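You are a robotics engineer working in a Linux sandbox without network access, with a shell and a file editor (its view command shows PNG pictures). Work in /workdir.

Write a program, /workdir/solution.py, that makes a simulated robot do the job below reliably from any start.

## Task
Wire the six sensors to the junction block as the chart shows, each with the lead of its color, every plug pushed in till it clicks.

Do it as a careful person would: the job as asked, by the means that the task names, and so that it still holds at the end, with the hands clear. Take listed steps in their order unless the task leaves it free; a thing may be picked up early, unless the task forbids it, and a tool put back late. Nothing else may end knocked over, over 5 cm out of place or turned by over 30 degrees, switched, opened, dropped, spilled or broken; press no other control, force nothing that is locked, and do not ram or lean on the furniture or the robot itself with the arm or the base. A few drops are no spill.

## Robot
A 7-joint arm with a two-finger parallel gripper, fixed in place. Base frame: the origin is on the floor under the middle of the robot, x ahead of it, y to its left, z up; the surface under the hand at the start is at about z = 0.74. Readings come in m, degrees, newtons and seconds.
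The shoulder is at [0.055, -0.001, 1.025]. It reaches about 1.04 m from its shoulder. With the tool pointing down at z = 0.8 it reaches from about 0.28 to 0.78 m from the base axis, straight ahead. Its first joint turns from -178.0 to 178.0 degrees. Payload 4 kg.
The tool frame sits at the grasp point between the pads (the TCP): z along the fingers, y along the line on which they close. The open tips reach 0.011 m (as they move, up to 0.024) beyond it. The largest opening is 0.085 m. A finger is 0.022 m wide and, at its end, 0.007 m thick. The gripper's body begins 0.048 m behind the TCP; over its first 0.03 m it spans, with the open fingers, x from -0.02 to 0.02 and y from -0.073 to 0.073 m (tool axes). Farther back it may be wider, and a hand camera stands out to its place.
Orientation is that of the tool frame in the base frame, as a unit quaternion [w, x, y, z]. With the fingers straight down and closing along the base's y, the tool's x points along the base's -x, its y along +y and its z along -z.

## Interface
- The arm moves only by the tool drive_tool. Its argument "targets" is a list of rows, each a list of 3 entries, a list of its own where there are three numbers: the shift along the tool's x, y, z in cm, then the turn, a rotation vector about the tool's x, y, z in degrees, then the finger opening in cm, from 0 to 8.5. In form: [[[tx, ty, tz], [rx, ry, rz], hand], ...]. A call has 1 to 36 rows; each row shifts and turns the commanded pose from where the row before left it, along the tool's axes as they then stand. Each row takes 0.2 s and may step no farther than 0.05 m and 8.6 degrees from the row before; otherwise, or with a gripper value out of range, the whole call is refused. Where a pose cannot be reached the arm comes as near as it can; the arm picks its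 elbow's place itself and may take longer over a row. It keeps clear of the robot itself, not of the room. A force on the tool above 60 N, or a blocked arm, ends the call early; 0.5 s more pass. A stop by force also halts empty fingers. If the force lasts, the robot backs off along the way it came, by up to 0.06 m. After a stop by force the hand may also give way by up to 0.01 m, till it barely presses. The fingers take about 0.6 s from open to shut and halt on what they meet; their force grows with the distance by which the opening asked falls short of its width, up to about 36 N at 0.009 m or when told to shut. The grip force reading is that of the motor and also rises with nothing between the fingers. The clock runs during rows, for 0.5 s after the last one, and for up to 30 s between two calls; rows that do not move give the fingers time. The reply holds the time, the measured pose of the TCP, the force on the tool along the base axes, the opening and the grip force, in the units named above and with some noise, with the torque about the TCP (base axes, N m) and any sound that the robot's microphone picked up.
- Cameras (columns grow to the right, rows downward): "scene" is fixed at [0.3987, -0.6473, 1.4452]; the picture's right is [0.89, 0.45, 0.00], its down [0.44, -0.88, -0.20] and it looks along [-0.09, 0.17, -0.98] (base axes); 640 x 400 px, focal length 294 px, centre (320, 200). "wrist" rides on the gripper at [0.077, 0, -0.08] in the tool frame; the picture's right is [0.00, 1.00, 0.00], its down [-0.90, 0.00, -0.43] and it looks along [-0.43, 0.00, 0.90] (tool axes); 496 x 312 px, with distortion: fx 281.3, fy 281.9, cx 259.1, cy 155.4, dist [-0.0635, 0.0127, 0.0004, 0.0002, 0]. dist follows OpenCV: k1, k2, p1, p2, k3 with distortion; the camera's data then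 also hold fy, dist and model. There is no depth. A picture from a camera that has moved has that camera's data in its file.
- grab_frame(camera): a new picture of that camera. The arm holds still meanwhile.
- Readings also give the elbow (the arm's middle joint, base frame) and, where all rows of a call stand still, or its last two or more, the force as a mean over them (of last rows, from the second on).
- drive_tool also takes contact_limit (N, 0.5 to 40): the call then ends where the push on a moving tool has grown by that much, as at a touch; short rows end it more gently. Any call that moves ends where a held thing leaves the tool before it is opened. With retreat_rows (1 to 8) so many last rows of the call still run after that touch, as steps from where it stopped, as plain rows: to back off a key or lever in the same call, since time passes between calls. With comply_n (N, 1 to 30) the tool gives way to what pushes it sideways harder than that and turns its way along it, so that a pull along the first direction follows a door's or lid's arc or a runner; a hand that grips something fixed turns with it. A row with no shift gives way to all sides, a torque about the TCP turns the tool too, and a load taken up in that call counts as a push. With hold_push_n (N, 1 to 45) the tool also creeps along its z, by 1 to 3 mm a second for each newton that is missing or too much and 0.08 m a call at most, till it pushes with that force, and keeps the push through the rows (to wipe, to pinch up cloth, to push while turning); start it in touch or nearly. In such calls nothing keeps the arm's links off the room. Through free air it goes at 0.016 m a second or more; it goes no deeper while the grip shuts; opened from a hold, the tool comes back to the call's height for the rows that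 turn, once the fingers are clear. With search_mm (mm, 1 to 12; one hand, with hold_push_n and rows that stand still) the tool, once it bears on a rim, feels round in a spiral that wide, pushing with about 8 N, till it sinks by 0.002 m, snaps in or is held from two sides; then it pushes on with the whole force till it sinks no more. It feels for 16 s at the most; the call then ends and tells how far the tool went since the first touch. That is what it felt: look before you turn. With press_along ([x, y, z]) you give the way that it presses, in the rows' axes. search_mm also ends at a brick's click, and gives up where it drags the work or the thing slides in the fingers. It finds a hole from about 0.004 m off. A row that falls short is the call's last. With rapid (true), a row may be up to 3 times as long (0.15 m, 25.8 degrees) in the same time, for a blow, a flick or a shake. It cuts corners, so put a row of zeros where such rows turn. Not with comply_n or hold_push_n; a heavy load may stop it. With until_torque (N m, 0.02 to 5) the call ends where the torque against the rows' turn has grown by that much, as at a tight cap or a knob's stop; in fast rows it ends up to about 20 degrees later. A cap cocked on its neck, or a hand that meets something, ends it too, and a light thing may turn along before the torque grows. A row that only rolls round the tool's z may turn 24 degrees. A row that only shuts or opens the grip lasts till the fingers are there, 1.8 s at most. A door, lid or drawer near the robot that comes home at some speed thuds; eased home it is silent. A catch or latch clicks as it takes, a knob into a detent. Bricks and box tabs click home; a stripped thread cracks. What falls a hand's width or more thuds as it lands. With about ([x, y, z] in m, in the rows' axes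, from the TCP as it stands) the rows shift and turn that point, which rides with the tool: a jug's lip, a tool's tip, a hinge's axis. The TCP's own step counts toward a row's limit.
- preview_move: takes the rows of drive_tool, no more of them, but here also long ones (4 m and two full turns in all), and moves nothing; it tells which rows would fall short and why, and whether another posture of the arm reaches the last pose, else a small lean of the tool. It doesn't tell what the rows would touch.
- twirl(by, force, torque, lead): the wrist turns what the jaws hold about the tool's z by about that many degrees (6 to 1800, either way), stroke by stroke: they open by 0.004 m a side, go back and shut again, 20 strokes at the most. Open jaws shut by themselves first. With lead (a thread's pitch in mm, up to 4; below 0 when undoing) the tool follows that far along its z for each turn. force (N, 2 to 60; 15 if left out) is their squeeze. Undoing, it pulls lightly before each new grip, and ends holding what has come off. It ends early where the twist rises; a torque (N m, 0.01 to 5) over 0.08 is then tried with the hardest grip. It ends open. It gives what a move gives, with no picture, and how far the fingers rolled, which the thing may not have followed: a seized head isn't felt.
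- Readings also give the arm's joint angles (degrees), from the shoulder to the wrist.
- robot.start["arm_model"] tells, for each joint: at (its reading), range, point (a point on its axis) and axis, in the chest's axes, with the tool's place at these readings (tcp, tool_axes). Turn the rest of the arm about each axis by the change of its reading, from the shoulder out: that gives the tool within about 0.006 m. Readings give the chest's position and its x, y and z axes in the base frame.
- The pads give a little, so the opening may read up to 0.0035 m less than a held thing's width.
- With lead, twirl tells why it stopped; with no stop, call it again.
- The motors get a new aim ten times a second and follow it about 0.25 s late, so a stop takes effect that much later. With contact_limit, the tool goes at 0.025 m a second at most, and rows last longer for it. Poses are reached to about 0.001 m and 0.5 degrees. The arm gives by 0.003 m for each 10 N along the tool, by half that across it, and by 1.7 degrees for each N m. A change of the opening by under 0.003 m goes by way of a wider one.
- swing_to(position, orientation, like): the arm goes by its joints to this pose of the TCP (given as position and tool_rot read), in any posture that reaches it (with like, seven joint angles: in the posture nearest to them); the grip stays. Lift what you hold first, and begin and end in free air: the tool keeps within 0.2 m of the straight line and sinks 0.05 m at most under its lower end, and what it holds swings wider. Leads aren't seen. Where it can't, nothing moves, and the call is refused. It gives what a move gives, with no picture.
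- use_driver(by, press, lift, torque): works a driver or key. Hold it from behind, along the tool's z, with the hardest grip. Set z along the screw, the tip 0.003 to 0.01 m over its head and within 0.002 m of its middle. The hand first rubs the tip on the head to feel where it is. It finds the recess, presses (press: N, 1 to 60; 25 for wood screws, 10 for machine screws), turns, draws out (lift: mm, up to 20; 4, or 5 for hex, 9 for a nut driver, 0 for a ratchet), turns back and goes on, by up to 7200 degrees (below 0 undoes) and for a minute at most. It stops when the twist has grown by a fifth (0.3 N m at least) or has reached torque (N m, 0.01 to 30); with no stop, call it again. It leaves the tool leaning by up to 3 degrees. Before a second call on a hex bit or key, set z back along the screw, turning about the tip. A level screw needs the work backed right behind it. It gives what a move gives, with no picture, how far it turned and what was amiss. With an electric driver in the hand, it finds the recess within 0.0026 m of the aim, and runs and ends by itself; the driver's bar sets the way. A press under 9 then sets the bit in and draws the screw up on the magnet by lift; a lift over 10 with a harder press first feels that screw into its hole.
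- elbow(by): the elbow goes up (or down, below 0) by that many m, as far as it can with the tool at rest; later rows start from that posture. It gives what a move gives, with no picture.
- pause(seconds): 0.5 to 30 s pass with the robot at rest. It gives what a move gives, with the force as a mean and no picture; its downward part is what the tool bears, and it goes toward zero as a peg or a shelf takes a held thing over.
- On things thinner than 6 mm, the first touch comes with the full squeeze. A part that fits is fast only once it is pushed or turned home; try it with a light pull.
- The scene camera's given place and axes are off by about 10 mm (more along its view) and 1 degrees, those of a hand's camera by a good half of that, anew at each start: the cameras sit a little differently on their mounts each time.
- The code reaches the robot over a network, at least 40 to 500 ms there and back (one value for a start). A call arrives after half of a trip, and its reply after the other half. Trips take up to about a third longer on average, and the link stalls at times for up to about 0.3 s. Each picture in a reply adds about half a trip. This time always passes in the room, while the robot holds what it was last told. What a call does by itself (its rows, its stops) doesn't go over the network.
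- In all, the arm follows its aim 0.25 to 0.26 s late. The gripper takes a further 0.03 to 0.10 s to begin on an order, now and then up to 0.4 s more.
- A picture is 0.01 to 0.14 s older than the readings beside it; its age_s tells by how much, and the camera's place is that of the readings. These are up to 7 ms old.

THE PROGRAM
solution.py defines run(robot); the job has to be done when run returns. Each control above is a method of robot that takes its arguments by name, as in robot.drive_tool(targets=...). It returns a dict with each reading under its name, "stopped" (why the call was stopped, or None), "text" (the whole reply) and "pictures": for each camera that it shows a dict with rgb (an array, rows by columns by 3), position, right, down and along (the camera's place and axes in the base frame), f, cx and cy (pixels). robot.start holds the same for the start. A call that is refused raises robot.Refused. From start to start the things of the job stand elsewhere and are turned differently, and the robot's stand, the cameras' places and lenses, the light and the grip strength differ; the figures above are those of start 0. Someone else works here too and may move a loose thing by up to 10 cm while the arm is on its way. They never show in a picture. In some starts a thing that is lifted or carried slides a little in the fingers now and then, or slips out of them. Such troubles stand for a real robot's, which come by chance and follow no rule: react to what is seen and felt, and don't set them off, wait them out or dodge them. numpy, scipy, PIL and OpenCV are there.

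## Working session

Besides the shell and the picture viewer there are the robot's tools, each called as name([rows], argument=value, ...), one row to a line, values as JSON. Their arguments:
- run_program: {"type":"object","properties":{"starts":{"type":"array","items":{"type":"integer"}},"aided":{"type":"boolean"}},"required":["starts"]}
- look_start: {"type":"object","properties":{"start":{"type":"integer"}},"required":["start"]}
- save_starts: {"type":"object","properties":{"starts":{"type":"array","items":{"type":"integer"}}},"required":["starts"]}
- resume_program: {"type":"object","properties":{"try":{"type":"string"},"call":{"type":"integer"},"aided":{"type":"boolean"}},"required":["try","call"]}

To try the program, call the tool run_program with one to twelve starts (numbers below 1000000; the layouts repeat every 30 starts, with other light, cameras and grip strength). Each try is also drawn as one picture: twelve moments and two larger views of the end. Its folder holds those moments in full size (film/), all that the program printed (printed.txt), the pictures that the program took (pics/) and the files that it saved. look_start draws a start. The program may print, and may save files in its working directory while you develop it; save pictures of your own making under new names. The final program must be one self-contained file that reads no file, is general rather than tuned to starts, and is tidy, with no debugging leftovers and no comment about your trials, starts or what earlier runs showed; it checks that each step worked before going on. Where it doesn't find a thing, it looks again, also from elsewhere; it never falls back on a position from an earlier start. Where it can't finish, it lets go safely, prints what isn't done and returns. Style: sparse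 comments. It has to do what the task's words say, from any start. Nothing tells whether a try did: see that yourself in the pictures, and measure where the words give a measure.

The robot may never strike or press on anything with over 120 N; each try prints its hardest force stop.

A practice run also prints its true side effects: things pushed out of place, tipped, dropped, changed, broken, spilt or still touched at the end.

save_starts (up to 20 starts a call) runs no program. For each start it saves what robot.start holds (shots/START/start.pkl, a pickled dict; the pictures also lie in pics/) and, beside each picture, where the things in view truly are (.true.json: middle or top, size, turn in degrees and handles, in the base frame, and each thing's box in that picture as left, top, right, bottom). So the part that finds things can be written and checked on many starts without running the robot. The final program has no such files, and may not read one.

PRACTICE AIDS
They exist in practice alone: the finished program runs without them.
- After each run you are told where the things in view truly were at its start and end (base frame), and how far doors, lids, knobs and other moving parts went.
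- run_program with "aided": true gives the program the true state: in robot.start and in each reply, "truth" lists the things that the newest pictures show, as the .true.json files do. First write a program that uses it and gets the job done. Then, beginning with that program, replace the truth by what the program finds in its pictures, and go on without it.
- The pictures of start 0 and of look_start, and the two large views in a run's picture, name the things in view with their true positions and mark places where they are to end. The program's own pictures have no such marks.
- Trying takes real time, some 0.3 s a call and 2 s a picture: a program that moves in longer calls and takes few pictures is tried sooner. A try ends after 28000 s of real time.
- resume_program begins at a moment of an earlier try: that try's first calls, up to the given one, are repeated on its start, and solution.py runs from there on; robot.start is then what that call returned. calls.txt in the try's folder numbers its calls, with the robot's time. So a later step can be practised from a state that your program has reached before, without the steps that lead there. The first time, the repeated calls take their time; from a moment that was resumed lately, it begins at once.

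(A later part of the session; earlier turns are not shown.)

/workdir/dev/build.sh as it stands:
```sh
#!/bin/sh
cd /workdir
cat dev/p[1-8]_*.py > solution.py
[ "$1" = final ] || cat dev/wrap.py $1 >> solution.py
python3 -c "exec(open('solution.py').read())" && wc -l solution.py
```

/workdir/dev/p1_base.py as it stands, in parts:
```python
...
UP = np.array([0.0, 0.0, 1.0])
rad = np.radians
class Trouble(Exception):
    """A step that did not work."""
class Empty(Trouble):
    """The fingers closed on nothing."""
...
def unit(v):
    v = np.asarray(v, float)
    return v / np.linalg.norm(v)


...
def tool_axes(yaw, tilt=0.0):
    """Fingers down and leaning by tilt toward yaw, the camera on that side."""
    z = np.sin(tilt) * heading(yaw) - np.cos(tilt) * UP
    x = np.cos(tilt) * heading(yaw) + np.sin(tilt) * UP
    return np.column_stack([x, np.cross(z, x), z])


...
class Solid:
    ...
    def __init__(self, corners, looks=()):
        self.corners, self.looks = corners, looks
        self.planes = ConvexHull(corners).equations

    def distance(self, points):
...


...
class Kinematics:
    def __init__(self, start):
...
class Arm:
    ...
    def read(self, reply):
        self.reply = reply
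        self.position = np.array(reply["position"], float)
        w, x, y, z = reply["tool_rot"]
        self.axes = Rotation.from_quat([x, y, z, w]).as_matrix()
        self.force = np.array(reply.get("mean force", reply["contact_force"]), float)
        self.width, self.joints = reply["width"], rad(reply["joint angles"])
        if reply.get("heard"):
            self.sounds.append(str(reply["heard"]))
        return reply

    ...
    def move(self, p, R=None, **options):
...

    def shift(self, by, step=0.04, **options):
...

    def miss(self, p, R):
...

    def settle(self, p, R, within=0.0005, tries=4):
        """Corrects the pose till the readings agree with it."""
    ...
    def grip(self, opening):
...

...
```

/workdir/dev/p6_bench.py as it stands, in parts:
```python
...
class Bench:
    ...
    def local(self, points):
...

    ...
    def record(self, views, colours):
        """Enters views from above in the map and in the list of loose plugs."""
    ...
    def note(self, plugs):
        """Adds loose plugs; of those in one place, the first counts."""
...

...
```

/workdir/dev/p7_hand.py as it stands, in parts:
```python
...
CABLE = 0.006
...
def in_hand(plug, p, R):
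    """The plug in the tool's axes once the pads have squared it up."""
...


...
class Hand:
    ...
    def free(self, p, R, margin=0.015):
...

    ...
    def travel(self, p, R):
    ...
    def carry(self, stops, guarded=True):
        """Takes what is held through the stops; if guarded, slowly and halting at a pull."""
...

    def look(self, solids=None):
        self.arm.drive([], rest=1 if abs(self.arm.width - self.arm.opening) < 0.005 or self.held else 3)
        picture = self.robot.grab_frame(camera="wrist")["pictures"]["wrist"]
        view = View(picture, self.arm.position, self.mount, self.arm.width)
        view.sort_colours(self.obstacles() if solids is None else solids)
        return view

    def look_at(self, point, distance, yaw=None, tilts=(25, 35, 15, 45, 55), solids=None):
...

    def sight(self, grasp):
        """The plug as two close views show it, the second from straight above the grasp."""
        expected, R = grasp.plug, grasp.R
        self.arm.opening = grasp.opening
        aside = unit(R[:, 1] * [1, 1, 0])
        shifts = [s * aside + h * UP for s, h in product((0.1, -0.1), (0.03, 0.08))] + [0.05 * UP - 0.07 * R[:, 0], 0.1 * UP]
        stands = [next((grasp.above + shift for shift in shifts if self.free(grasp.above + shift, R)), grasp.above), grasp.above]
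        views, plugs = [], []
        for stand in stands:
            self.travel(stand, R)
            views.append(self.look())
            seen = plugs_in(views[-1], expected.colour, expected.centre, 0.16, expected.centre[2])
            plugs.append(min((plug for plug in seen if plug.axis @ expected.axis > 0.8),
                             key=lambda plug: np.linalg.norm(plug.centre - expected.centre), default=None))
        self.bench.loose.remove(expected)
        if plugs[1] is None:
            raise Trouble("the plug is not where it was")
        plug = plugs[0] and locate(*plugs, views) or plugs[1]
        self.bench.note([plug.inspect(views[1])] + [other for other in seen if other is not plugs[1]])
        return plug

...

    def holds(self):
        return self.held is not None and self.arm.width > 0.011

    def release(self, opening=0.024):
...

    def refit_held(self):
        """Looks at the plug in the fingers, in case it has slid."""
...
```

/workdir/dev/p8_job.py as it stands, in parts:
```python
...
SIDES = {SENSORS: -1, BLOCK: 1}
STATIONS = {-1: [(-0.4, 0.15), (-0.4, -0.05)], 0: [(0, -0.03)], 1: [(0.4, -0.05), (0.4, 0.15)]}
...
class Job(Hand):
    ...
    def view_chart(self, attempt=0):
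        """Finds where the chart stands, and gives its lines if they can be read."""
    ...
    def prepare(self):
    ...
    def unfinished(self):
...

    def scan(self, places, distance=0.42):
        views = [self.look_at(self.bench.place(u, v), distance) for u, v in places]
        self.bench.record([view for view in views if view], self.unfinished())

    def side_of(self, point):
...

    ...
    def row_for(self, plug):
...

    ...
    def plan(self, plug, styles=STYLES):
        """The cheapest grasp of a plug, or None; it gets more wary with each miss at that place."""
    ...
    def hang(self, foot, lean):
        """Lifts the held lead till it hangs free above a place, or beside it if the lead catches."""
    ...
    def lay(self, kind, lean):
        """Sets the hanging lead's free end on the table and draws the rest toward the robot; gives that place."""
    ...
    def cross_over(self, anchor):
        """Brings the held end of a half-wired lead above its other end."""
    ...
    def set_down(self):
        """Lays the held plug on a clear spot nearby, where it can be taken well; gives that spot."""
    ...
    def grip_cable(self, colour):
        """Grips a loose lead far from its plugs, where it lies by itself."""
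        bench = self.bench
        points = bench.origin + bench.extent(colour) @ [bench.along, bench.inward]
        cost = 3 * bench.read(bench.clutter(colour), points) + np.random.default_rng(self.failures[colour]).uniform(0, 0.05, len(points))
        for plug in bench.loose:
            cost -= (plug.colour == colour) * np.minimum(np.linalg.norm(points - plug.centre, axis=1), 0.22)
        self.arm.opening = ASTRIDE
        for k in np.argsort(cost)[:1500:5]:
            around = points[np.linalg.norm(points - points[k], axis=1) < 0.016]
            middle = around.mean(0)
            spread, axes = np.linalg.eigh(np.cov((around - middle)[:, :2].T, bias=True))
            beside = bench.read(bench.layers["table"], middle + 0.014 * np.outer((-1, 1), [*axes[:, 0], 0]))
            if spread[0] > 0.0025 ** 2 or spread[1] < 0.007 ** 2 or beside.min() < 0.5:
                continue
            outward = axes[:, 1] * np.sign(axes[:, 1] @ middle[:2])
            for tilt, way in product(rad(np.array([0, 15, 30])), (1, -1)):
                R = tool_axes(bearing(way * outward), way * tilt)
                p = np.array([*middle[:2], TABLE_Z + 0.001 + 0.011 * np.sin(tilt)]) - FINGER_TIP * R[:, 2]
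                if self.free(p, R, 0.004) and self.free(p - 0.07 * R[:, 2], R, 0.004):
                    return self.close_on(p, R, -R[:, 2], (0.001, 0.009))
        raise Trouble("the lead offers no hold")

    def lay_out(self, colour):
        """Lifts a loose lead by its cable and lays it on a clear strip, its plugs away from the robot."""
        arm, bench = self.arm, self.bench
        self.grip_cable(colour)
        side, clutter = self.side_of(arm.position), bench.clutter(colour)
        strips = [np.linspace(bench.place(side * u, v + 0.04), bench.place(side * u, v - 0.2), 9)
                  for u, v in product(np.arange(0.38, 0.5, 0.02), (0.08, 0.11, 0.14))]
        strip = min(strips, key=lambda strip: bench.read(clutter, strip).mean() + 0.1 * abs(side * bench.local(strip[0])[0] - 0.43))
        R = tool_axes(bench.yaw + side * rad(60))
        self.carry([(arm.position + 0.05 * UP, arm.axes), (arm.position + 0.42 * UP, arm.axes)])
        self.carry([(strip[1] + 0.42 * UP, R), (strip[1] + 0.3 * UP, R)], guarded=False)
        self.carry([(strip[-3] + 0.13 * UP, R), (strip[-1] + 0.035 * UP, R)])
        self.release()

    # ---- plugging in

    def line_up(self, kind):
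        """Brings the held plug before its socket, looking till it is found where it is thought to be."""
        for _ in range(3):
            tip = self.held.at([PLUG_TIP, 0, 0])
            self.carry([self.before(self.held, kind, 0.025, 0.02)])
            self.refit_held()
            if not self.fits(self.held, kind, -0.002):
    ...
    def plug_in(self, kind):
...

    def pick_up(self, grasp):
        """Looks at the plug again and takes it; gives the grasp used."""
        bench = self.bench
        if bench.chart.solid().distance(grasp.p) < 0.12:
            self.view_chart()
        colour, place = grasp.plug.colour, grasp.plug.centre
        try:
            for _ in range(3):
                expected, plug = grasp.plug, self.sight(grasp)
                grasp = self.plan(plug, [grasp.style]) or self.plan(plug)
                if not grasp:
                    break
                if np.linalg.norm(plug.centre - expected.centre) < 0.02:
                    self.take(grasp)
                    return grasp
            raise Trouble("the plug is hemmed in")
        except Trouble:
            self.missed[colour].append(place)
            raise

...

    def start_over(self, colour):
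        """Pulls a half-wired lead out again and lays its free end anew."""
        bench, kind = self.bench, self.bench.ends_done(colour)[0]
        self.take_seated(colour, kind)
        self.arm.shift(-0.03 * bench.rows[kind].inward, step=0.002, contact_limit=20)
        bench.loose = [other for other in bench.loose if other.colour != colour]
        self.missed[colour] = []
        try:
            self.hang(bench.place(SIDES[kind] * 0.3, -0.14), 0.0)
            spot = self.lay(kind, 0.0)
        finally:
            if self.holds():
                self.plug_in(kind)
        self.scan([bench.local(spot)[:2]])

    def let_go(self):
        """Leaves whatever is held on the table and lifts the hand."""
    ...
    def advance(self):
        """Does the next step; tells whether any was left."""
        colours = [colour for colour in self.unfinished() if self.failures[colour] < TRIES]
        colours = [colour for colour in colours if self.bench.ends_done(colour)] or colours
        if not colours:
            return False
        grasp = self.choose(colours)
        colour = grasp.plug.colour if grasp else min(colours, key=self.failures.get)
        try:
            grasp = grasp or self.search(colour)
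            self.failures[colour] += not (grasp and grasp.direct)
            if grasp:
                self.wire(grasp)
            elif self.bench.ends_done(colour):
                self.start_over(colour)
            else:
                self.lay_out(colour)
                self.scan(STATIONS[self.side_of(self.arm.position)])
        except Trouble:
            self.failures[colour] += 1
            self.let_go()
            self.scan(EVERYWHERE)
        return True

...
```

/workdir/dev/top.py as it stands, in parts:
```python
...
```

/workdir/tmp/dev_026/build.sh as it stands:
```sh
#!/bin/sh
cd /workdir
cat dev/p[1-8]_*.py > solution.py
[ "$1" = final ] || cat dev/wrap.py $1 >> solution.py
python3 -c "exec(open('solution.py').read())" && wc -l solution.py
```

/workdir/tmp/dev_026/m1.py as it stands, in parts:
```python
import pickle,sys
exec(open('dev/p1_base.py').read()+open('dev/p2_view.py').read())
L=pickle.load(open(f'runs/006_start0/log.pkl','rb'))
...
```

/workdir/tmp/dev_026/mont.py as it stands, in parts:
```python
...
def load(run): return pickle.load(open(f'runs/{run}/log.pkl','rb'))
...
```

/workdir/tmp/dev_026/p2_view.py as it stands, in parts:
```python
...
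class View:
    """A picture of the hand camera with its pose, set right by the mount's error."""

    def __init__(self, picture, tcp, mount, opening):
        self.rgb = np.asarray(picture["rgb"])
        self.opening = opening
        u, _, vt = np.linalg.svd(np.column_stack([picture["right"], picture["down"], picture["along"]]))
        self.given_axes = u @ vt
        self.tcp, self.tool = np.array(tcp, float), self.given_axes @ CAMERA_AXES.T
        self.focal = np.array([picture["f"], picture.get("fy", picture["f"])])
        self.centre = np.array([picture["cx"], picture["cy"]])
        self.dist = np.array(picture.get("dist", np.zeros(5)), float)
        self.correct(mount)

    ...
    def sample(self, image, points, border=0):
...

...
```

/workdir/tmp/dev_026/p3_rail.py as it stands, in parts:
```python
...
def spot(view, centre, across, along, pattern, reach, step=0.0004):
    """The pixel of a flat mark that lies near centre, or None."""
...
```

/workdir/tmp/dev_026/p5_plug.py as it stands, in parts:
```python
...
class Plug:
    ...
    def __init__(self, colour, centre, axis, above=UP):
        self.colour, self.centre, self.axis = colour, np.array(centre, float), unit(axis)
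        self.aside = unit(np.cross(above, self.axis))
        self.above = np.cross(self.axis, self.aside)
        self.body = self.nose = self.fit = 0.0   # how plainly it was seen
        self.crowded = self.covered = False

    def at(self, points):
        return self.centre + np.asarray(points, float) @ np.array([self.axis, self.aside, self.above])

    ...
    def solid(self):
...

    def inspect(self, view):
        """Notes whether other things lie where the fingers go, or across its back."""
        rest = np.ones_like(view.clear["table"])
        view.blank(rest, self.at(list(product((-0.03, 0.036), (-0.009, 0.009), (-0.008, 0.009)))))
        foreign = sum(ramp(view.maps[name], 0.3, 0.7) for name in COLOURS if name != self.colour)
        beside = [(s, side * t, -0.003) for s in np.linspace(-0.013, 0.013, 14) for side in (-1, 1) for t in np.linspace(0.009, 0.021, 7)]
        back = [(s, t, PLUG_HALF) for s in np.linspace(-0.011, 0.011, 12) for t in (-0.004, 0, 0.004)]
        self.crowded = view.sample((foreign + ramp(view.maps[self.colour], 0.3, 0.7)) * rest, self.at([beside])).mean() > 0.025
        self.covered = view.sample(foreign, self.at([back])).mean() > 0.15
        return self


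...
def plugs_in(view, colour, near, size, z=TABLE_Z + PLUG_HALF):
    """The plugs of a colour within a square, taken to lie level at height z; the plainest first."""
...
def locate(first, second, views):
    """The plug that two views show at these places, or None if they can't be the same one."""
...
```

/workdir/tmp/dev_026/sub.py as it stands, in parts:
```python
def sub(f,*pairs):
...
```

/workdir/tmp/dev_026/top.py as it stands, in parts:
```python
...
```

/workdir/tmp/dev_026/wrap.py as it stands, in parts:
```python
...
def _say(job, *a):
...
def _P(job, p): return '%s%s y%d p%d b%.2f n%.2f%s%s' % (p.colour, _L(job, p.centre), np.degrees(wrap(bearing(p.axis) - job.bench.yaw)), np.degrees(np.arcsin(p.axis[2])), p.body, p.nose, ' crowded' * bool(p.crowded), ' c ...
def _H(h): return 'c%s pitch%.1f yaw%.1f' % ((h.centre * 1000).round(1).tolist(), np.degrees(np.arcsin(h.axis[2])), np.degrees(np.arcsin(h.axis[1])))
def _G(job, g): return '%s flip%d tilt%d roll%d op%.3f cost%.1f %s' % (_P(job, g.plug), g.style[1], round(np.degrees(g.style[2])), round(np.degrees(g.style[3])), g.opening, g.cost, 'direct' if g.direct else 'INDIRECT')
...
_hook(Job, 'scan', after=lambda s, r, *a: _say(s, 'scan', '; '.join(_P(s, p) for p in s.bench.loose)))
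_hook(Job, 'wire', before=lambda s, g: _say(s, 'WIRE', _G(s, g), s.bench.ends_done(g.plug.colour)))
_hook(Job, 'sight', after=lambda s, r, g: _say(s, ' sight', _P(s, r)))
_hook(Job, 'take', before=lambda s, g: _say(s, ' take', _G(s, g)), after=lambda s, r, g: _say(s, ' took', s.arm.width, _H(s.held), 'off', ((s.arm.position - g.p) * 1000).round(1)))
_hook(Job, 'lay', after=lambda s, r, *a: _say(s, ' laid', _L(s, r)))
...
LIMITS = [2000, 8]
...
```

View /workdir/tmp/a.png

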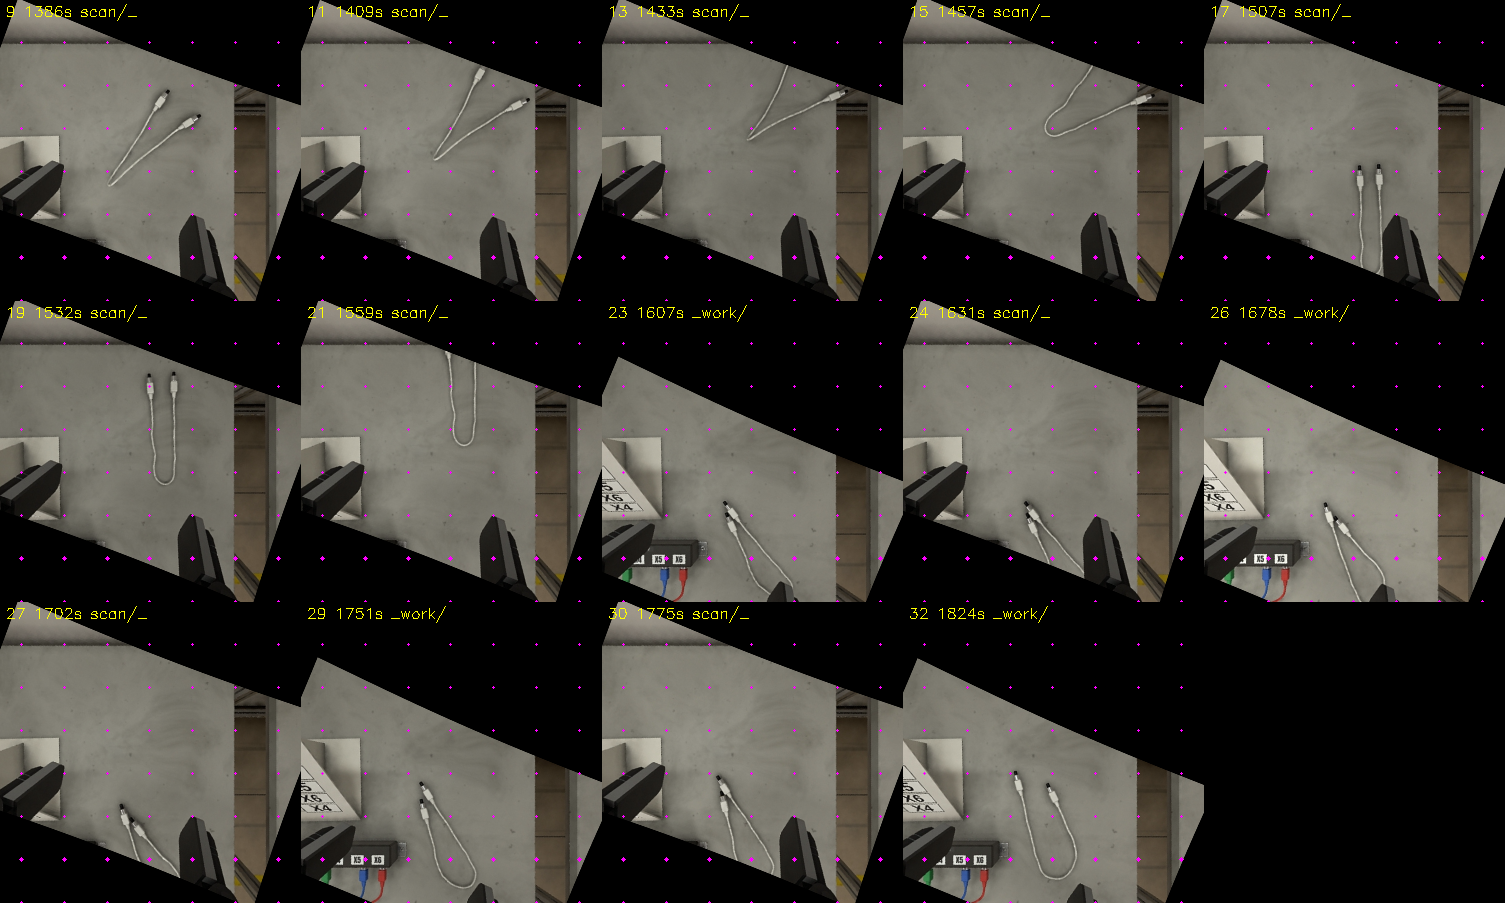

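```bash
cd /workdir; dev/build.sh; cat dev/t11.py; cat dev/lg.py; python3 dev/t11.py 029_start67 029_start82 029_start34 029_start76 2>&1 | cut -c1-220
```

```text
1765 solution.py
# offline: replay the first scan of logged runs and show the planner's first choices
from lg import *
def job(run,upto=None):
    G=loadlog(run); s=int(run.split('start')[1])%30
    class FR: start=pickle.load(open(f'shots/{s}/start.pkl','rb'))
    J=Job(FR); J.bench=B=G['bench']; J.wiring=G['wiring']; J.mount=G['mount']
    idx=[i for i,x in enumerate(G['views']) if x[0].startswith('scan/work')][:5]
    B.record([getview(G,i)[0] for i in idx],COLOURS); return J
if __name__=='__main__':
  for run in sys.argv[1:]:
    J=job(run); B=J.bench; out=[]; t=time.time(); left=list(COLOURS)
    while left:
        g=J.choose(left)
        if not g: out.append('none for %s'%left); break
        c=g.plug.colour; k=J.row_for(g.plug); T,cost=J.landing(c,k)
        out.append('%s%s%s%s r%.1f(%.2f %.2f c%.2f)'%(c[:3],'' if g.direct else '-I','*'*bool(SIDES[k]!=J.side_of(g.plug.centre)),k,J.row_costs(g.plug)[k],*B.local(T)[:2],cost))
        left.remove(c); B.layers['table']+=ndimage.maximum_filter(B.layers[c],5); B.layers[c][:]=0; B.loose=[p for p in B.loose if p.colour!=c]
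        for kk in 'SX':
            s,i=J.socket(c,kk); B.seated[c,kk]=Plug(c,s-SEATED*i,i)
    print(run,' '.join(out),'%ds'%(time.time()-t))
from env import *
def loadlog(run):
    G=pickle.load(open(f'runs/{run}/log.pkl','rb'))
    rows=[Row('S',[0,0,0],0),Row('X',[0,0,0],0)]; [r.set(v) for r,v in zip(rows,G['rows'])]
    G['bench']=Bench(rows,Chart(*G['chart'])); return G
def getview(G,i,solids=None):
    tag,t,d,held,seated=G['views'][i][:5]; v=View.__new__(View); v.__dict__.update(d); v.rgb=cv2.imdecode(d['rgb'],1)
    B=G['bench']; B.seated={}
    for c,k in seated:
        row=B.rows[k]; B.seated[c,k]=Plug(c,row.sockets[G['wiring'][c][k=='X']]-SEATED*row.inward,row.inward)
    v.sort_colours(B.solids() if solids is None else solids)
    h=None
    if held: h=Plug.__new__(Plug); h.__dict__.update(held)
    return v,h
if __name__=='__main__':
    G=pickle.load(open(f'runs/{sys.argv[1]}/log.pkl','rb')); ims=[]
    idx=[i for i,x in enumerate(G['views']) if sys.argv[2] in x[0]][:12] if not sys.argv[2].isdigit() else map(int,sys.argv[2:])
    for i in idx:
        im=cv2.imdecode(G['views'][i][2]['rgb'],1); cv2.putText(im,'%d %s'%(i,G['views'][i][0][:14]),(5,16),0,0.5,(255,0,255),2); ims.append(im)
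    montage(ims,min(3,len(ims)))
029_start67 whiX r0.0(0.41 -0.02 c0.00) greS r0.0(-0.38 -0.06 c0.03) red*X r1.0(0.41 -0.02 c0.00) yel*S r1.0(-0.44 -0.03 c0.01) blu*X r1.0(0.41 -0.02 c0.00) ora-I*S r2.8(-0.41 -0.02 c0.00) 18s
029_start82 whiX r0.0(0.41 -0.02 c0.01) yel*S r1.0(-0.50 -0.05 c0.05) greS r0.0(-0.49 -0.05 c0.05) red*X r1.0(0.41 -0.02 c0.01) blu*X r1.0(0.41 -0.02 c0.01) ora*S r1.0(-0.41 -0.02 c0.00) 12s
029_start34 greS r0.0(-0.41 -0.02 c0.00) red*X r1.0(0.46 -0.05 c0.03) whiX r0.0(0.45 -0.05 c0.03) yel*S r1.0(-0.41 -0.02 c0.00) blu*X r1.0(0.40 -0.04 c0.01) ora*S r1.0(-0.41 -0.02 c0.00) 18s
029_start76 blu*X r1.0(0.41 -0.02 c0.01) greS r0.0(-0.41 -0.02 c0.00) ora*S r1.0(-0.41 -0.02 c0.00) yel*S r1.0(-0.41 -0.02 c0.00) whiX r0.0(0.41 -0.02 c0.00) red*X r1.0(0.41 -0.02 c0.00) 22s
```

```bash
cd /workdir; grep -e WIRE -e laid -e DRAG -e TROUB runs/029_start67/log.txt runs/029_start82/log.txt | cut -d: -f2- | cut -c1-110 | awk '$1<1000'; GAP=60 python3 dev/top.py 029_start67,0.40,0.1,0.6,80,1000 029_start82,0.40,0.1,0.6,80,900
```

```text
 102.1 WIRE white[0.422, 0.171, 0.007] y1 p0 b0.88 n0.56 flip1 tilt10 roll0 op0.026 cost0.3 direct []
 161.7  laid [0.41, -0.02, 0.0]
 188.9 WIRE white[0.399, 0.013, 0.007] y-27 p0 b0.87 n0.60 flip1 tilt0 roll0 op0.026 cost0.0 direct ['X']
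 258.6 WIRE green[-0.507, 0.029, 0.007] y19 p0 b0.86 n0.56 crowded flip1 tilt0 roll0 op0.026 cost0.0 direct []
 315.1  laid [-0.38, -0.06, 0.0]
 349.4 WIRE green[-0.429, -0.032, 0.007] y36 p0 b0.83 n0.56 flip1 tilt0 roll0 op0.026 cost0.0 direct ['S']
 421.1 WIRE yellow[0.335, 0.181, 0.007] y-2 p0 b0.94 n0.51 flip1 tilt0 roll0 op0.026 cost0.0 direct []
 504.8  laid [-0.4, -0.03, 0.0]
 544.9 WIRE yellow[-0.434, -0.014, 0.007] y22 p0 b0.92 n0.57 flip1 tilt0 roll0 op0.026 cost0.0 direct ['S']
 618.5 WIRE red[-0.435, 0.203, 0.007] y3 p0 b0.92 n0.65 crowded flip1 tilt10 roll0 op0.026 cost0.3 direct []
 632.1 !! TROUBLE in pick_up the plug is hemmed in | None | w 0.0266 [-0.432, 0.186, 0.117] 
 651.2 WIRE orange[0.463, 0.271, 0.007] y-24 p0 b0.92 n0.39 flip1 tilt30 roll0 op0.026 cost3.5 INDIRECT []
 665.3 !! TROUBLE in sight the plug is not where it was | None | w 0.0264 [0.44, 0.221, 0.107] 
 688.3 WIRE blue[-0.277, 0.193, 0.007] y-20 p0 b0.93 n0.67 flip1 tilt20 roll16 op0.026 cost3.2 direct []
 763.4  laid [-0.4, -0.03, 0.0]
 792.7 WIRE blue[-0.358, -0.047, 0.007] y41 p0 b0.92 n0.51 flip1 tilt0 roll0 op0.026 cost0.0 direct ['S']
 867.6 WIRE red[-0.435, 0.203, 0.007] y2 p0 b0.92 n0.66 crowded flip1 tilt10 roll0 op0.026 cost2.3 direct []
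 878.2 !! TROUBLE in pick_up the plug is hemmed in | None | w 0.0259 [-0.433, 0.184, 0.121] 
 899.0 WIRE red[-0.434, 0.203, 0.007] y2 p0 b0.92 n0.65 crowded flip1 tilt10 roll0 op0.026 cost4.3 direct []
 911.8 !! TROUBLE in pick_up the plug is hemmed in | None | w 0.0264 [-0.432, 0.183, 0.123] 
 963.2 WIRE orange[0.589, 0.258, 0.007] y-65 p0 b0.96 n0.81 crowded flip1 tilt40 roll9 op0.026 cost4.8 INDIREC
 973.4 !! TROUBLE in pick_up the plug is hemmed in | None | w 0.026 [0.532, 0.217, 0.096] 
 102.4 WIRE white[0.327, 0.165, 0.007] y17 p0 b0.86 n0.70 flip1 tilt0 roll0 op0.026 cost0.0 direct []
 161.5  laid [0.41, -0.02, 0.0]
 186.7 WIRE white[0.416, -0.014, 0.007] y-38 p0 b0.86 n0.70 flip1 tilt0 roll0 op0.026 cost0.0 direct ['X']
 251.5 WIRE green[-0.511, 0.201, 0.007] y-30 p0 b0.88 n0.79 flip1 tilt10 roll9 op0.026 cost1.3 direct []
 308.6  laid [-0.49, -0.05, 0.0]
 333.0 WIRE green[-0.473, -0.075, 0.007] y51 p0 b0.89 n0.66 flip1 tilt0 roll0 op0.026 cost0.0 direct ['S']
 405.4 WIRE red[-0.45, 0.105, 0.007] y1 p0 b0.93 n0.78 flip1 tilt0 roll0 op0.026 cost0.0 direct []
 475.9  laid [0.41, -0.02, 0.0]
 515.3 WIRE red[0.417, 0.007, 0.007] y-16 p0 b0.93 n0.75 flip1 tilt0 roll0 op0.026 cost0.0 direct ['X']
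 587.7 WIRE blue[-0.395, 0.221, 0.007] y2 p0 b0.89 n0.68 flip1 tilt10 roll0 op0.026 cost0.3 direct []
 666.2  laid [0.41, -0.02, 0.0]
 700.1 WIRE blue[0.417, 0.067, 0.007] y-25 p0 b0.93 n0.74 crowded flip1 tilt0 roll0 op0.026 cost0.0 direct ['X
 785.0 WIRE orange[0.586, 0.076, 0.007] y-110 p0 b0.93 n0.81 flip1 tilt20 roll9 op0.026 cost1.7 direct []
 856.5  laid [-0.41, -0.02, 0.0]
 893.8 WIRE orange[-0.276, -0.031, 0.007] y0 p0 b0.92 n0.58 flip1 tilt0 roll0 op0.026 cost0.0 direct ['S']
 966.2 WIRE yellow[0.327, 0.179, 0.007] y0 p0 b0.95 n0.71 flip1 tilt10 roll0 op0.026 cost0.3 direct []
```

View /workdir/tmp/a.png

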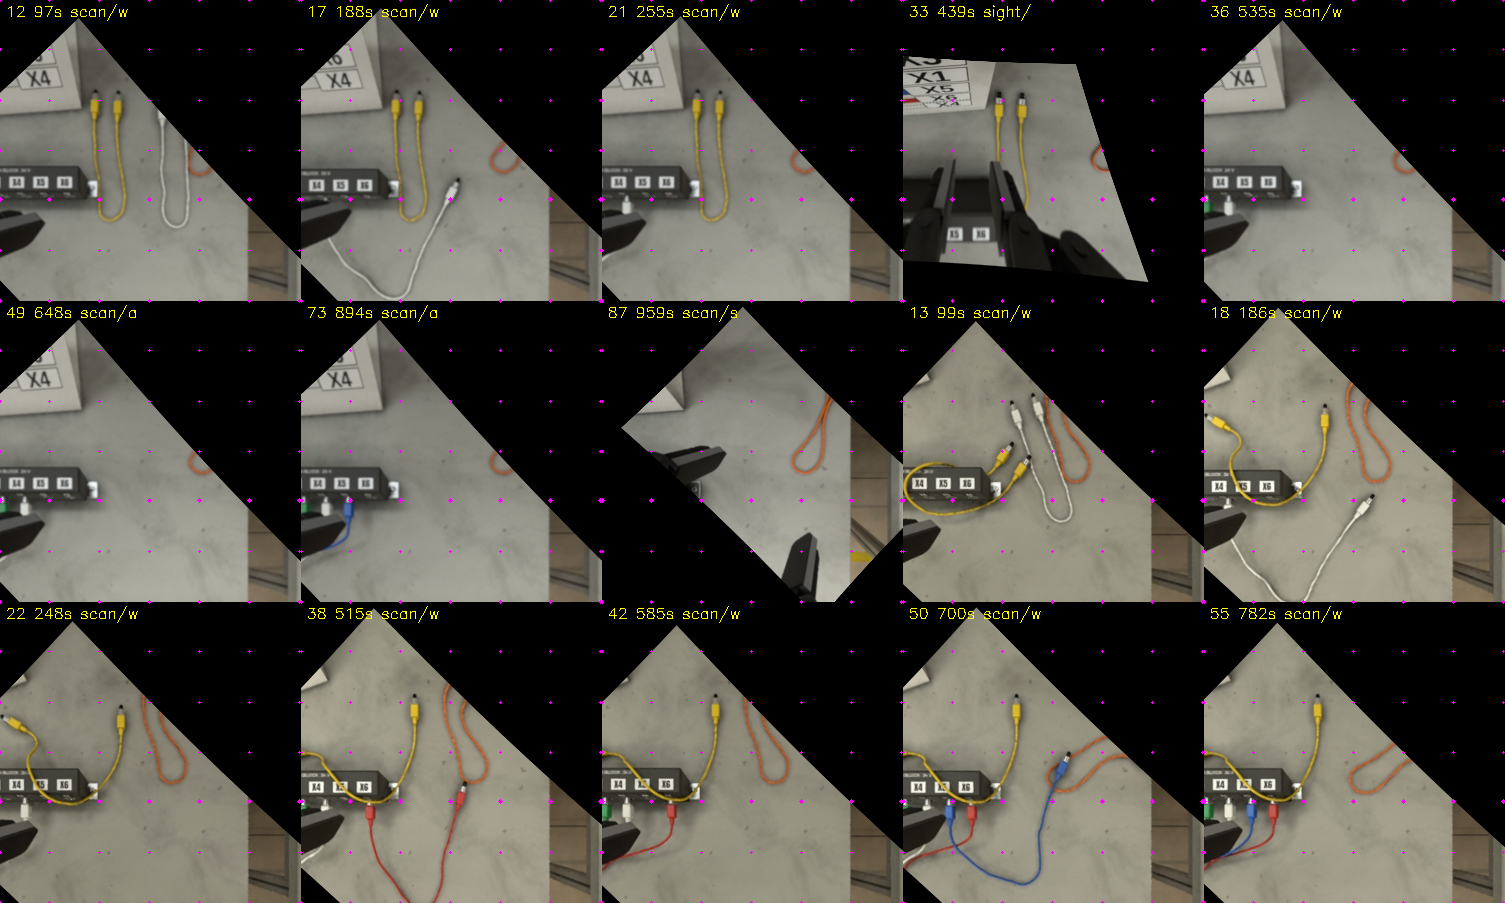

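```bash
cd /workdir; cp -r dev tmp/dev_029; python3 -c "
import pickle;s=pickle.load(open('shots/0/start.pkl','rb'));print(list(s));print({k:v for k,v in s['pictures']['wrist'].items() if k!='rgb'})"; ls runs/029_start76/pics | head -4; cat runs/029_start76/pics/$(ls runs/029_start76/pics | grep json | sed -n 3p); cat dev/sub.py; sed -n 1,45p dev/p4_chart.py
```

```text
['stopped', 'text', 'time_s', 'position', 'tool_rot', 'contact_force', 'torque', 'width', 'gripper_force', 'joint angles', 'elbow', 'chest position', 'chest axes', 'pictures', 'arm_model']
{'position': array([ 0.0828, -0.4325,  1.0934]), 'right': array([-5.e-04,  1.e+00, -1.e-04]), 'down': array([9.029e-01, 4.000e-04, 4.297e-01]), 'along': array([ 4.297e-01,  1.000e-04, -9.029e-01]), 'f': 281.3, 'cx': 259.1, 'cy': 155.4, 'fy': 281.9, 'dist': array([-0.0635,  0.0127,  0.0004,  0.0002,  0.    ]), 'model': 'radial', 'age_s': 0.035}
000_scene.json
000_scene.png
000_wrist.json
000_wrist.png
{"position": [0.4961, 0.0009, 1.344], "right": [0.0029, -1.0, 0.001], "down": [-1.0, -0.0029, 0.0102], "along": [-0.0102, -0.001, -1.0], "f": 281.3, "cx": 259.1, "cy": 155.4, "fy": 281.9, "dist": [-0.0635, 0.0127, 0.0004, 0.0002, 0], "model": "radial", "age_s": 0.102}def sub(f,*pairs):
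    s=open(f'/workdir/dev/{f}').read()
    for a,b in zip(pairs[::2],pairs[1::2]):
        if isinstance(a,tuple):
            i=s.index(a[0]); j=s.index(a[1],i+1) if a[1] else len(s); s=s[:i]+b+s[j:]
        else:
            assert s.count(a)==1,(f,a,s.count(a)); s=s.replace(a,b)
    open(f'/workdir/dev/{f}','w').write(s)


# ------------------------------------------------------------------- chart

CHART_LEAN = rad(30)
CHART_LINES = 0.224 - 0.0337 * np.arange(6)   # up the sheet from its foot


class Chart:
    """The leaning sheet; foot is the middle of its lower edge."""

    def __init__(self, foot, yaw):
        self.foot, self.yaw = np.array([foot[0], foot[1], TABLE_Z + 0.002]), yaw
        self.back = heading(yaw)
        self.across = np.cross(self.back, UP)
        self.up = np.cos(CHART_LEAN) * UP + np.sin(CHART_LEAN) * self.back

    def at(self, across, up):
        return self.foot + np.asarray(across)[..., None] * self.across + np.asarray(up)[..., None] * self.up

    def solid(self):
        sheet = self.at(*np.array(list(product((-0.213, 0.213), (-0.002, 0.304)))).T)
        rear = box(self.foot, self.across, self.back, (-0.213, 0.213), (0.196,), (-0.002, 0.01))
        return Solid(np.vstack([sheet - 0.002 * self.back, rear]), (*COLOURS, "black"))


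def chart_in(view, middle, yaw):
    """The chart behind the rail's middle, found by its coloured bars, or None."""
    coloured = sum(view.maps[name] for name in HUES)
    bar = [(x, 0) for x in (-0.102, -0.09, -0.07, -0.055, 0.055, 0.07, 0.09, 0.102)]
    beside = [(x, y) for x in (-0.09, 0, 0.09) for y in (-0.0168, 0.0168)] + [(-0.114, 0), (0.114, 0)]
    x, y = np.array(bar + beside).T
    weights = np.repeat([1 / len(bar), -1 / len(beside)], [len(bar), len(beside)])

    def scores(image, chart, shifts):
        points = chart.at(x, y + CHART_LINES[:, None]).reshape(1, -1, 3) + shifts.reshape(-1, 1, 3)
        return (view.sample(image, points).reshape(-1, 6, len(x)) @ weights).sum(1) / 5

    inward, soft = heading(yaw), cv2.GaussianBlur(coloured, (0, 0), 1.5)
    shifts = grid(0.22 * inward, np.cross(inward, UP), inward, (0.7, 0.4), 0.006).reshape(-1, 3)
    best = (-1.0, None)
    for angle in yaw + rad(np.arange(-45, 46, 3)):
        values = scores(soft, Chart(middle, angle), shifts)
        if values.max() > best[0]:
            best = (values.max(), Chart(middle + shifts[values.argmax()], angle))
```

```bash
cd /workdir/dev; cat > /tmp/ed.py <<'EOF'
from sub import sub
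sub('p1_base.py', '''        self.reply = reply
        self.position''', '''        self.reply, self.time = reply, reply["time_s"]
        self.position''')
sub('p2_view.py', '''    def __init__(self, picture, tcp, mount, opening):
        self.rgb = np.asarray(picture["rgb"])
        self.opening = opening
''', '''    def __init__(self, reply, tcp, mount, opening):
        picture = reply["pictures"]["wrist"]
        self.rgb, self.time = np.asarray(picture["rgb"]), reply["time_s"] - picture["age_s"]
        self.opening = opening
''')
sub('p5_plug.py', '''        self.crowded = self.covered = False
''', '''        self.crowded = self.covered = False
        self.time = 0.0
''', '''        self.covered = view.sample(foreign, self.at([back])).mean() > 0.15
''', '''        self.covered = view.sample(foreign, self.at([back])).mean() > 0.15
        self.time = view.time
''')
sub('p7_hand.py', '''        picture = self.robot.grab_frame(camera="wrist")["pictures"]["wrist"]
        view = View(picture, self.arm.position, self.mount, self.arm.width)
''', '''        view = View(self.robot.grab_frame(camera="wrist"), self.arm.position, self.mount, self.arm.width)
''', ('    def sight(self, grasp):', '    def holds(self):'), '''    def spot(self, expected, stand, R):
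        """A view from a stand, the plug in it that is most like the expected one, and the others of its colour."""
        self.travel(stand, R)
        view = self.look()
        seen = plugs_in(view, expected.colour, expected.centre, 0.18, expected.centre[2])
        plug = min((plug for plug in seen if plug.axis @ expected.axis > 0.8), default=None,
                   key=lambda plug: np.linalg.norm((plug.centre - expected.centre) @ np.column_stack([expected.axis, 2 * expected.aside])))
        return view, plug, [other for other in seen if other is not plug]

    def sight(self, grasp, quick=False):
        """The plug as two close views show it, the second from straight above the grasp; if quick, from that alone."""
        expected, R = grasp.plug, grasp.R
        self.arm.opening = grasp.opening
        aside = unit(R[:, 1] * [1, 1, 0])
        shifts = [s * aside + h * UP for s, h in product((0.1, -0.1), (0.03, 0.08))] + [0.05 * UP - 0.07 * R[:, 0], 0.1 * UP]
        stand = next((grasp.above + shift for shift in shifts if self.free(grasp.above + shift, R)), grasp.above)
        before, first, _ = (None,) * 3 if quick else self.spot(expected, stand, R)
        view, plug, others = self.spot(expected, grasp.above + quick * 0.025 * expected.axis, R)
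        self.bench.loose = [other for other in self.bench.loose if other is not expected and not (quick and other.colour == expected.colour)]
        if plug is None:
            raise Trouble("the plug is not where it was")
        plug = first and locate(first, plug, [before, view]) or plug
        self.bench.note([plug.inspect(view)] + others)
        return plug

    def close_on(self, p, R, way, widths, drift=0.0):
        """Comes down against `way` onto a pose and grips a thing of such a width, which may drift; gives the pose it gripped in."""
        arm = self.arm
        opening, begun = arm.opening, arm.time

        def aim(delay):
            return p + drift * (arm.time + delay - begun)

        if not np.any(drift) and arm.miss(p + 0.09 * way, R)[0] > 0.015:
            self.travel(p + 0.07 * way, R)
        arm.settle(aim(3) + 0.03 * way, R, 0.001, tries=1 if np.any(drift) else 4)
        if arm.shift(aim(2.5) - arm.position, step=0.004, contact_limit=6):
            arm.settle(aim(1.6), R, 0.0, tries=1)
        elif np.linalg.norm(arm.position - p) < CABLE + 0.001:
            arm.shift(0.0015 * way)
        else:
            arm.shift(0.08 * way)
            raise Trouble("something is in the fingers' way")
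        for _ in range(2):
            pose = arm.position - aim(0.5) + p, arm.axes
            arm.grip(0.0)
            if widths[0] < arm.width < widths[1]:
                return pose
            too_wide = arm.width > widths[0]
            arm.grip(opening)
            if not too_wide:
                break
            arm.shift(0.005 * way)   # above a cable that lies alongside
        arm.shift(0.08 * way)
        raise Trouble("the fingers caught too much") if too_wide else Empty("the fingers missed")

    def take(self, grasp, drift=0.0):
        self.arm.opening = grasp.opening
        widest = 0.0175 if grasp.plug.crowded else 0.0225   # it may stand on an edge
        self.held = in_hand(grasp.plug, *self.close_on(grasp.p, grasp.R, -grasp.R[:, 2], (0.012, widest), drift))

''')
sub('p8_job.py', '''        for plug in bench.loose:
            cost -= (plug.colour == colour) * np.minimum(np.linalg.norm(points - plug.centre, axis=1), 0.22)
''', '''        ways = [np.linalg.norm(points - plug.centre, axis=1) for plug in bench.loose if plug.colour == colour]
        cost += abs(np.min(ways, 0) - 0.17) if ways else 0
''', '"""Grips a loose lead far from its plugs, where it lies by itself."""', '"""Grips a loose lead where it lies by itself, off its middle, so that one plug will hang lower."""',
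('    def lay_out(self, colour):', '    # ---- plugging in'), '''    def lay_out(self, colour):
        """Lifts a loose lead by its cable and lays it on a clear strip, its plugs away from the robot and the table's side."""
        arm, bench = self.arm, self.bench
        self.grip_cable(colour)
        side, clutter = self.side_of(arm.position), bench.clutter(colour)
        strips = [np.linspace(bench.place(side * (u - 0.08), 0.18), bench.place(side * u, -0.14), 9) for u in np.arange(0.42, 0.53, 0.02)]
        strip = min(strips, key=lambda strip: bench.read(clutter, strip).mean() + 0.1 * abs(side * bench.local(strip[0])[0] - 0.38))
        R = tool_axes(bench.yaw + side * rad(85))
        self.carry([(arm.position + 0.05 * UP, arm.axes), (arm.position + 0.44 * UP, arm.axes)])
        self.carry([(strip[1] + 0.44 * UP, R), (strip[1] + 0.33 * UP, R)], guarded=False)
        self.carry([(strip[-3] + 0.13 * UP, R), (strip[-1] + 0.03 * UP, R)])
        self.release()
        bench.loose = [plug for plug in bench.loose if plug.colour != colour]
        self.missed[colour] = []
        self.scan([bench.local(strip[1])[:2]], 0.3, [colour])
        grasps = [self.plan(plug) for plug in bench.loose if plug.colour == colour]
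        return min(filter(None, grasps), key=lambda grasp: grasp.cost + 1.5 * grasp.plug.crowded, default=None)

''', '''    def scan(self, places, distance=0.42):
        views = [self.look_at(self.bench.place(u, v), distance) for u, v in places]
        self.bench.record([view for view in views if view], self.unfinished())
''', '''    def scan(self, places, distance=0.42, colours=None):
        views = [self.look_at(self.bench.place(u, v), distance) for u, v in places]
        self.bench.record([view for view in views if view], colours or self.unfinished())
''', ('    def pick_up(self, grasp):', '    def start_over'), '''    def pick_up(self, grasp, creeping):
        """Looks at the plug again and takes it, if creeping where it will be by then; gives the grasp used."""
        bench = self.bench
        if not creeping and bench.chart.solid().distance(grasp.p) < 0.12:
            self.view_chart()
        colour, place = grasp.plug.colour, grasp.plug.centre
        try:
            for _ in range(3):
                expected, plug = grasp.plug, self.sight(grasp, creeping)
                grasp, way = self.plan(plug, [grasp.style]) or self.plan(plug), plug.centre - expected.centre
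                if not grasp:
                    break
                if creeping or np.linalg.norm(way) < 0.02:
                    self.take(grasp, way / (plug.time - expected.time) * (creeping and np.linalg.norm(way) > 0.006))
                    return grasp
            raise Trouble("the plug is hemmed in")
        except Trouble:
            self.missed[colour].append(place)
            raise

    def wire(self, grasp, creeping=False):
        """Takes a plug and seats it, or lays it where it can be taken better."""
        bench, colour = self.bench, grasp.plug.colour
        grasp = self.pick_up(grasp, creeping)
        side, kind, anchor = self.side_of(grasp.plug.centre), self.row_for(grasp.plug), self.anchor(colour)
        bench.loose = [other for other in bench.loose if other.colour != colour]
        places = STATIONS[side]
        if not grasp.direct:
            return self.scan([bench.local(self.set_down())[:2], *places])
        if anchor is None:
            self.hang(grasp.plug.at([-0.06, 0, 0]), grasp.style[2])
            places = (SIDES[kind] != side) * places + [bench.local(self.lay(kind, grasp.style[2]))[:2]]
        else:
            self.cross_over(anchor)
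        self.plug_in(kind)
        self.scan(places)

''', '''                self.lay_out(colour)
                self.scan(STATIONS[self.side_of(self.arm.position)])
''', '''                grasp = self.lay_out(colour)
                if grasp:
                    self.wire(grasp, creeping=True)
''')
sub('wrap.py', "before=lambda s, g: _say(s, 'WIRE'", "before=lambda s, g, **k: _say(s, 'WIRE'", "after=lambda s, r, g: _say(s, ' sight'", "after=lambda s, r, g, *a: _say(s, ' sight'",
 "before=lambda s, g: _say(s, ' take', _G(s, g)), after=lambda s, r, g: _say", "before=lambda s, g, d=0: _say(s, ' take', _G(s, g), 'DRIFT %s' % (1000 * d).round(1) if np.any(d) else ''), after=lambda s, r, g, d=0: _say")
EOF
python3 /tmp/ed.py 2>&1 | tail -3; cp /tmp/ed.py /workdir/dev/_ed.py; python3 _ed.py; rm _ed.py; grep -n "View(" p*.py; grep -n "def record" -A25 p6_bench.py | grep -n "self.loose" 
```

```text
  File "/tmp/ed.py", line 1, in <module>
    from sub import sub
ModuleNotFoundError: No module named 'sub'
p7_hand.py:120:        view = View(self.robot.grab_frame(camera="wrist"), self.arm.position, self.mount, self.arm.width)
19:56-        self.loose = [plug for plug in self.loose if plug.colour in colours
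25:62-        known, self.loose = self.loose, []
```

```bash
cd /workdir/dev; python3 - <<'EOF'
from sub import sub
sub('p8_job.py', ', 0.3, [colour])', ', 0.3)', 'def scan(self, places, distance=0.42, colours=None):', 'def scan(self, places, distance=0.42):', 'colours or self.unfinished())', 'self.unfinished())')
EOF
cat > x_crawl.py <<'EOF'
COL, SIDE_ = 'white', 1
def _work(self):
    self.prepare(); b, arm, side = self.bench, self.arm, SIDE_
    self.unfinished = lambda: [COL]
    for trial in range(12):
        self.scan([(0.4, 0.3), (0.4, 0.05)])
        self.failures[COL] = trial
        try:
            g = self.lay_out(COL); t0 = arm.time
            print([_P(self, p) for p in b.loose], end=' ')
            if not g: print('no grasp'); continue
            g2 = self.pick_up(g, True)
            print('moved', ((g2.plug.centre - g.plug.centre) * 1000).round(), 'in %.1f s; took at %.1f' % (g2.plug.time - g.plug.time, arm.time - t0), arm.width, _H(self.held), end=' ')
            p = arm.position; arm.shift(0.03 * UP); self.refit_held(); print(_H(self.held))
            arm.move(p + 0.002 * UP); self.release()
        except Trouble as t:
            print(t); self.let_go()
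Job.work = _work
LIMITS[:] = [9000, 30]
EOF
cd ..; dev/build.sh dev/x_crawl.py
```

```text
1800 solution.py
```

resume_program(try="029_start76", call=540)

```text
start 76: the program crashed; ended at 1310 s after 4 calls; force stops 0; side effects: none; picture: runs/031_start76/film.png
truly, at the start (base frame, m): yellow lead middle [0.593, -0.226, 0.745]; yellow plug middle [0.689, -0.132, 0.748], turned -56.0 degrees; yellow plug middle [0.714, -0.169, 0.748], turned -56.0 degrees; green lead middle [0.365, 0.628, 0.743]; green plug middle [0.493, 0.668, 0.747], turned -82.0 degrees; green plug middle [0.499, 0.623, 0.747], turned -82.0 degrees; orange lead middle [0.539, -0.44, 0.743]; orange plug middle [0.67, -0.413, 0.747], turned -88.0 degrees; orange plug middle [0.672, -0.458, 0.747], turned -88.0 degrees; blue lead middle [0.468, 0.399, 0.743]; blue plug middle [0.576, 0.451, 0.747], turned -54.0 degrees; blue plug middle [0.602, 0.415, 0.747], turned -54.0 degrees; red lead middle [0.61, 0.563, 0.743]; red plug middle [0.745, 0.564, 0.747], turned -99.0 degrees; white lead middle [0.611, -0.202, 0.744]; white plug middle [0.734, -0.254, 0.747], turned -122.0 degrees
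truly, at the end (base frame, m): yellow lead middle [0.346, 0.446, 0.749]; yellow plug middle [0.47, 0.575, 0.747], turned -57.0 degrees; yellow plug middle [0.456, 0.349, 0.779], turned -89.0 degrees; green lead middle [0.376, 0.139, 0.763]; green plug middle [0.456, -0.03, 0.78], turned -90.0 degrees; green plug middle [0.456, 0.309, 0.78], turned -89.0 degrees; orange lead middle [0.356, 0.16, 0.761]; orange plug middle [0.456, 0.05, 0.78], turned -90.0 degrees; orange plug middle [0.457, 0.27, 0.78], turned -89.0 degrees; blue lead middle [0.387, 0.065, 0.759]; blue plug middle [0.456, -0.11, 0.78], turned -91.0 degrees; blue plug middle [0.457, 0.23, 0.78], turned -90.0 degrees; red lead middle [0.374, 0.021, 0.766]; red plug middle [0.456, -0.15, 0.78], turned -91.0 degrees; red plug middle [0.457, 0.19, 0.78], turned -90.0 degrees; white lead middle [0.721, -0.27, 0.756]
n.py", line 1784, in _work
    self.prepare(); b, arm, side = self.bench, self.arm, SIDE_
    ~~~~~~~~~~~~^^
  File "solution.py", line 1719, in g
    r = f(self, *a, **k)
  File "solution.py", line 1266, in prepare
    self.bench = Bench(self.find_rail(), None)
                       ~~~~~~~~~~~~~~^^
  File "solution.py", line 1230, in find_rail
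    best = max(best, rail_in(self.look([])), key=lambda found: found[0])
                             ~~~~~~~~~^^^^
  File "solution.py", line 1732, in _look
    v = _grab(self, solids)
  File "solution.py", line 1102, in look
    view = View(self.robot.grab_frame(camera="wrist"), self.arm.position, self.mount, self.arm.width)
  File "solution.py", line 301, in __init__
    self.rgb, self.time = np.asarray(picture["rgb"]), reply["time_s"] - picture["age_s"]
                                                      ~~~~~^^^^^^^^^^
KeyError: 'time_s'

Traceback (most recent call last):
  File "solution.py", line 1779, in run
    print('cpu %.0f views %d' % (time.process_time() - t0, len(LOG['views'])), LOG['lines'][-1][:7], EVENTS)
                                                                               ~~~~~~~~~~~~^^^^
IndexError: list index out of range
```

```bash
cd /workdir/dev; python3 - <<'EOF'
from sub import sub
sub('p2_view.py', '''    def __init__(self, reply, tcp, mount, opening):
        picture = reply["pictures"]["wrist"]
        self.rgb, self.time = np.asarray(picture["rgb"]), reply["time_s"] - picture["age_s"]
        self.opening = opening
''', '''    def __init__(self, picture, arm, mount):
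        self.rgb = np.asarray(picture["rgb"])
        self.opening, self.time = arm.width, arm.time
''', 'self.tcp, self.tool = np.array(tcp, float), ', 'self.tcp, self.tool = arm.position, ')
sub('p7_hand.py', '''View(self.robot.grab_frame(camera="wrist"), self.arm.position, self.mount, self.arm.width)''', '''View(self.robot.grab_frame(camera="wrist")["pictures"]["wrist"], self.arm, self.mount)''')
sub('lg.py', "v.__dict__.update(d); v.rgb=cv2.imdecode(d['rgb'],1)", "v.time=t; v.__dict__.update(d); v.rgb=cv2.imdecode(d['rgb'],1)")
EOF
cd ..; dev/build.sh dev/x_crawl.py
```

```text
1799 solution.py
```

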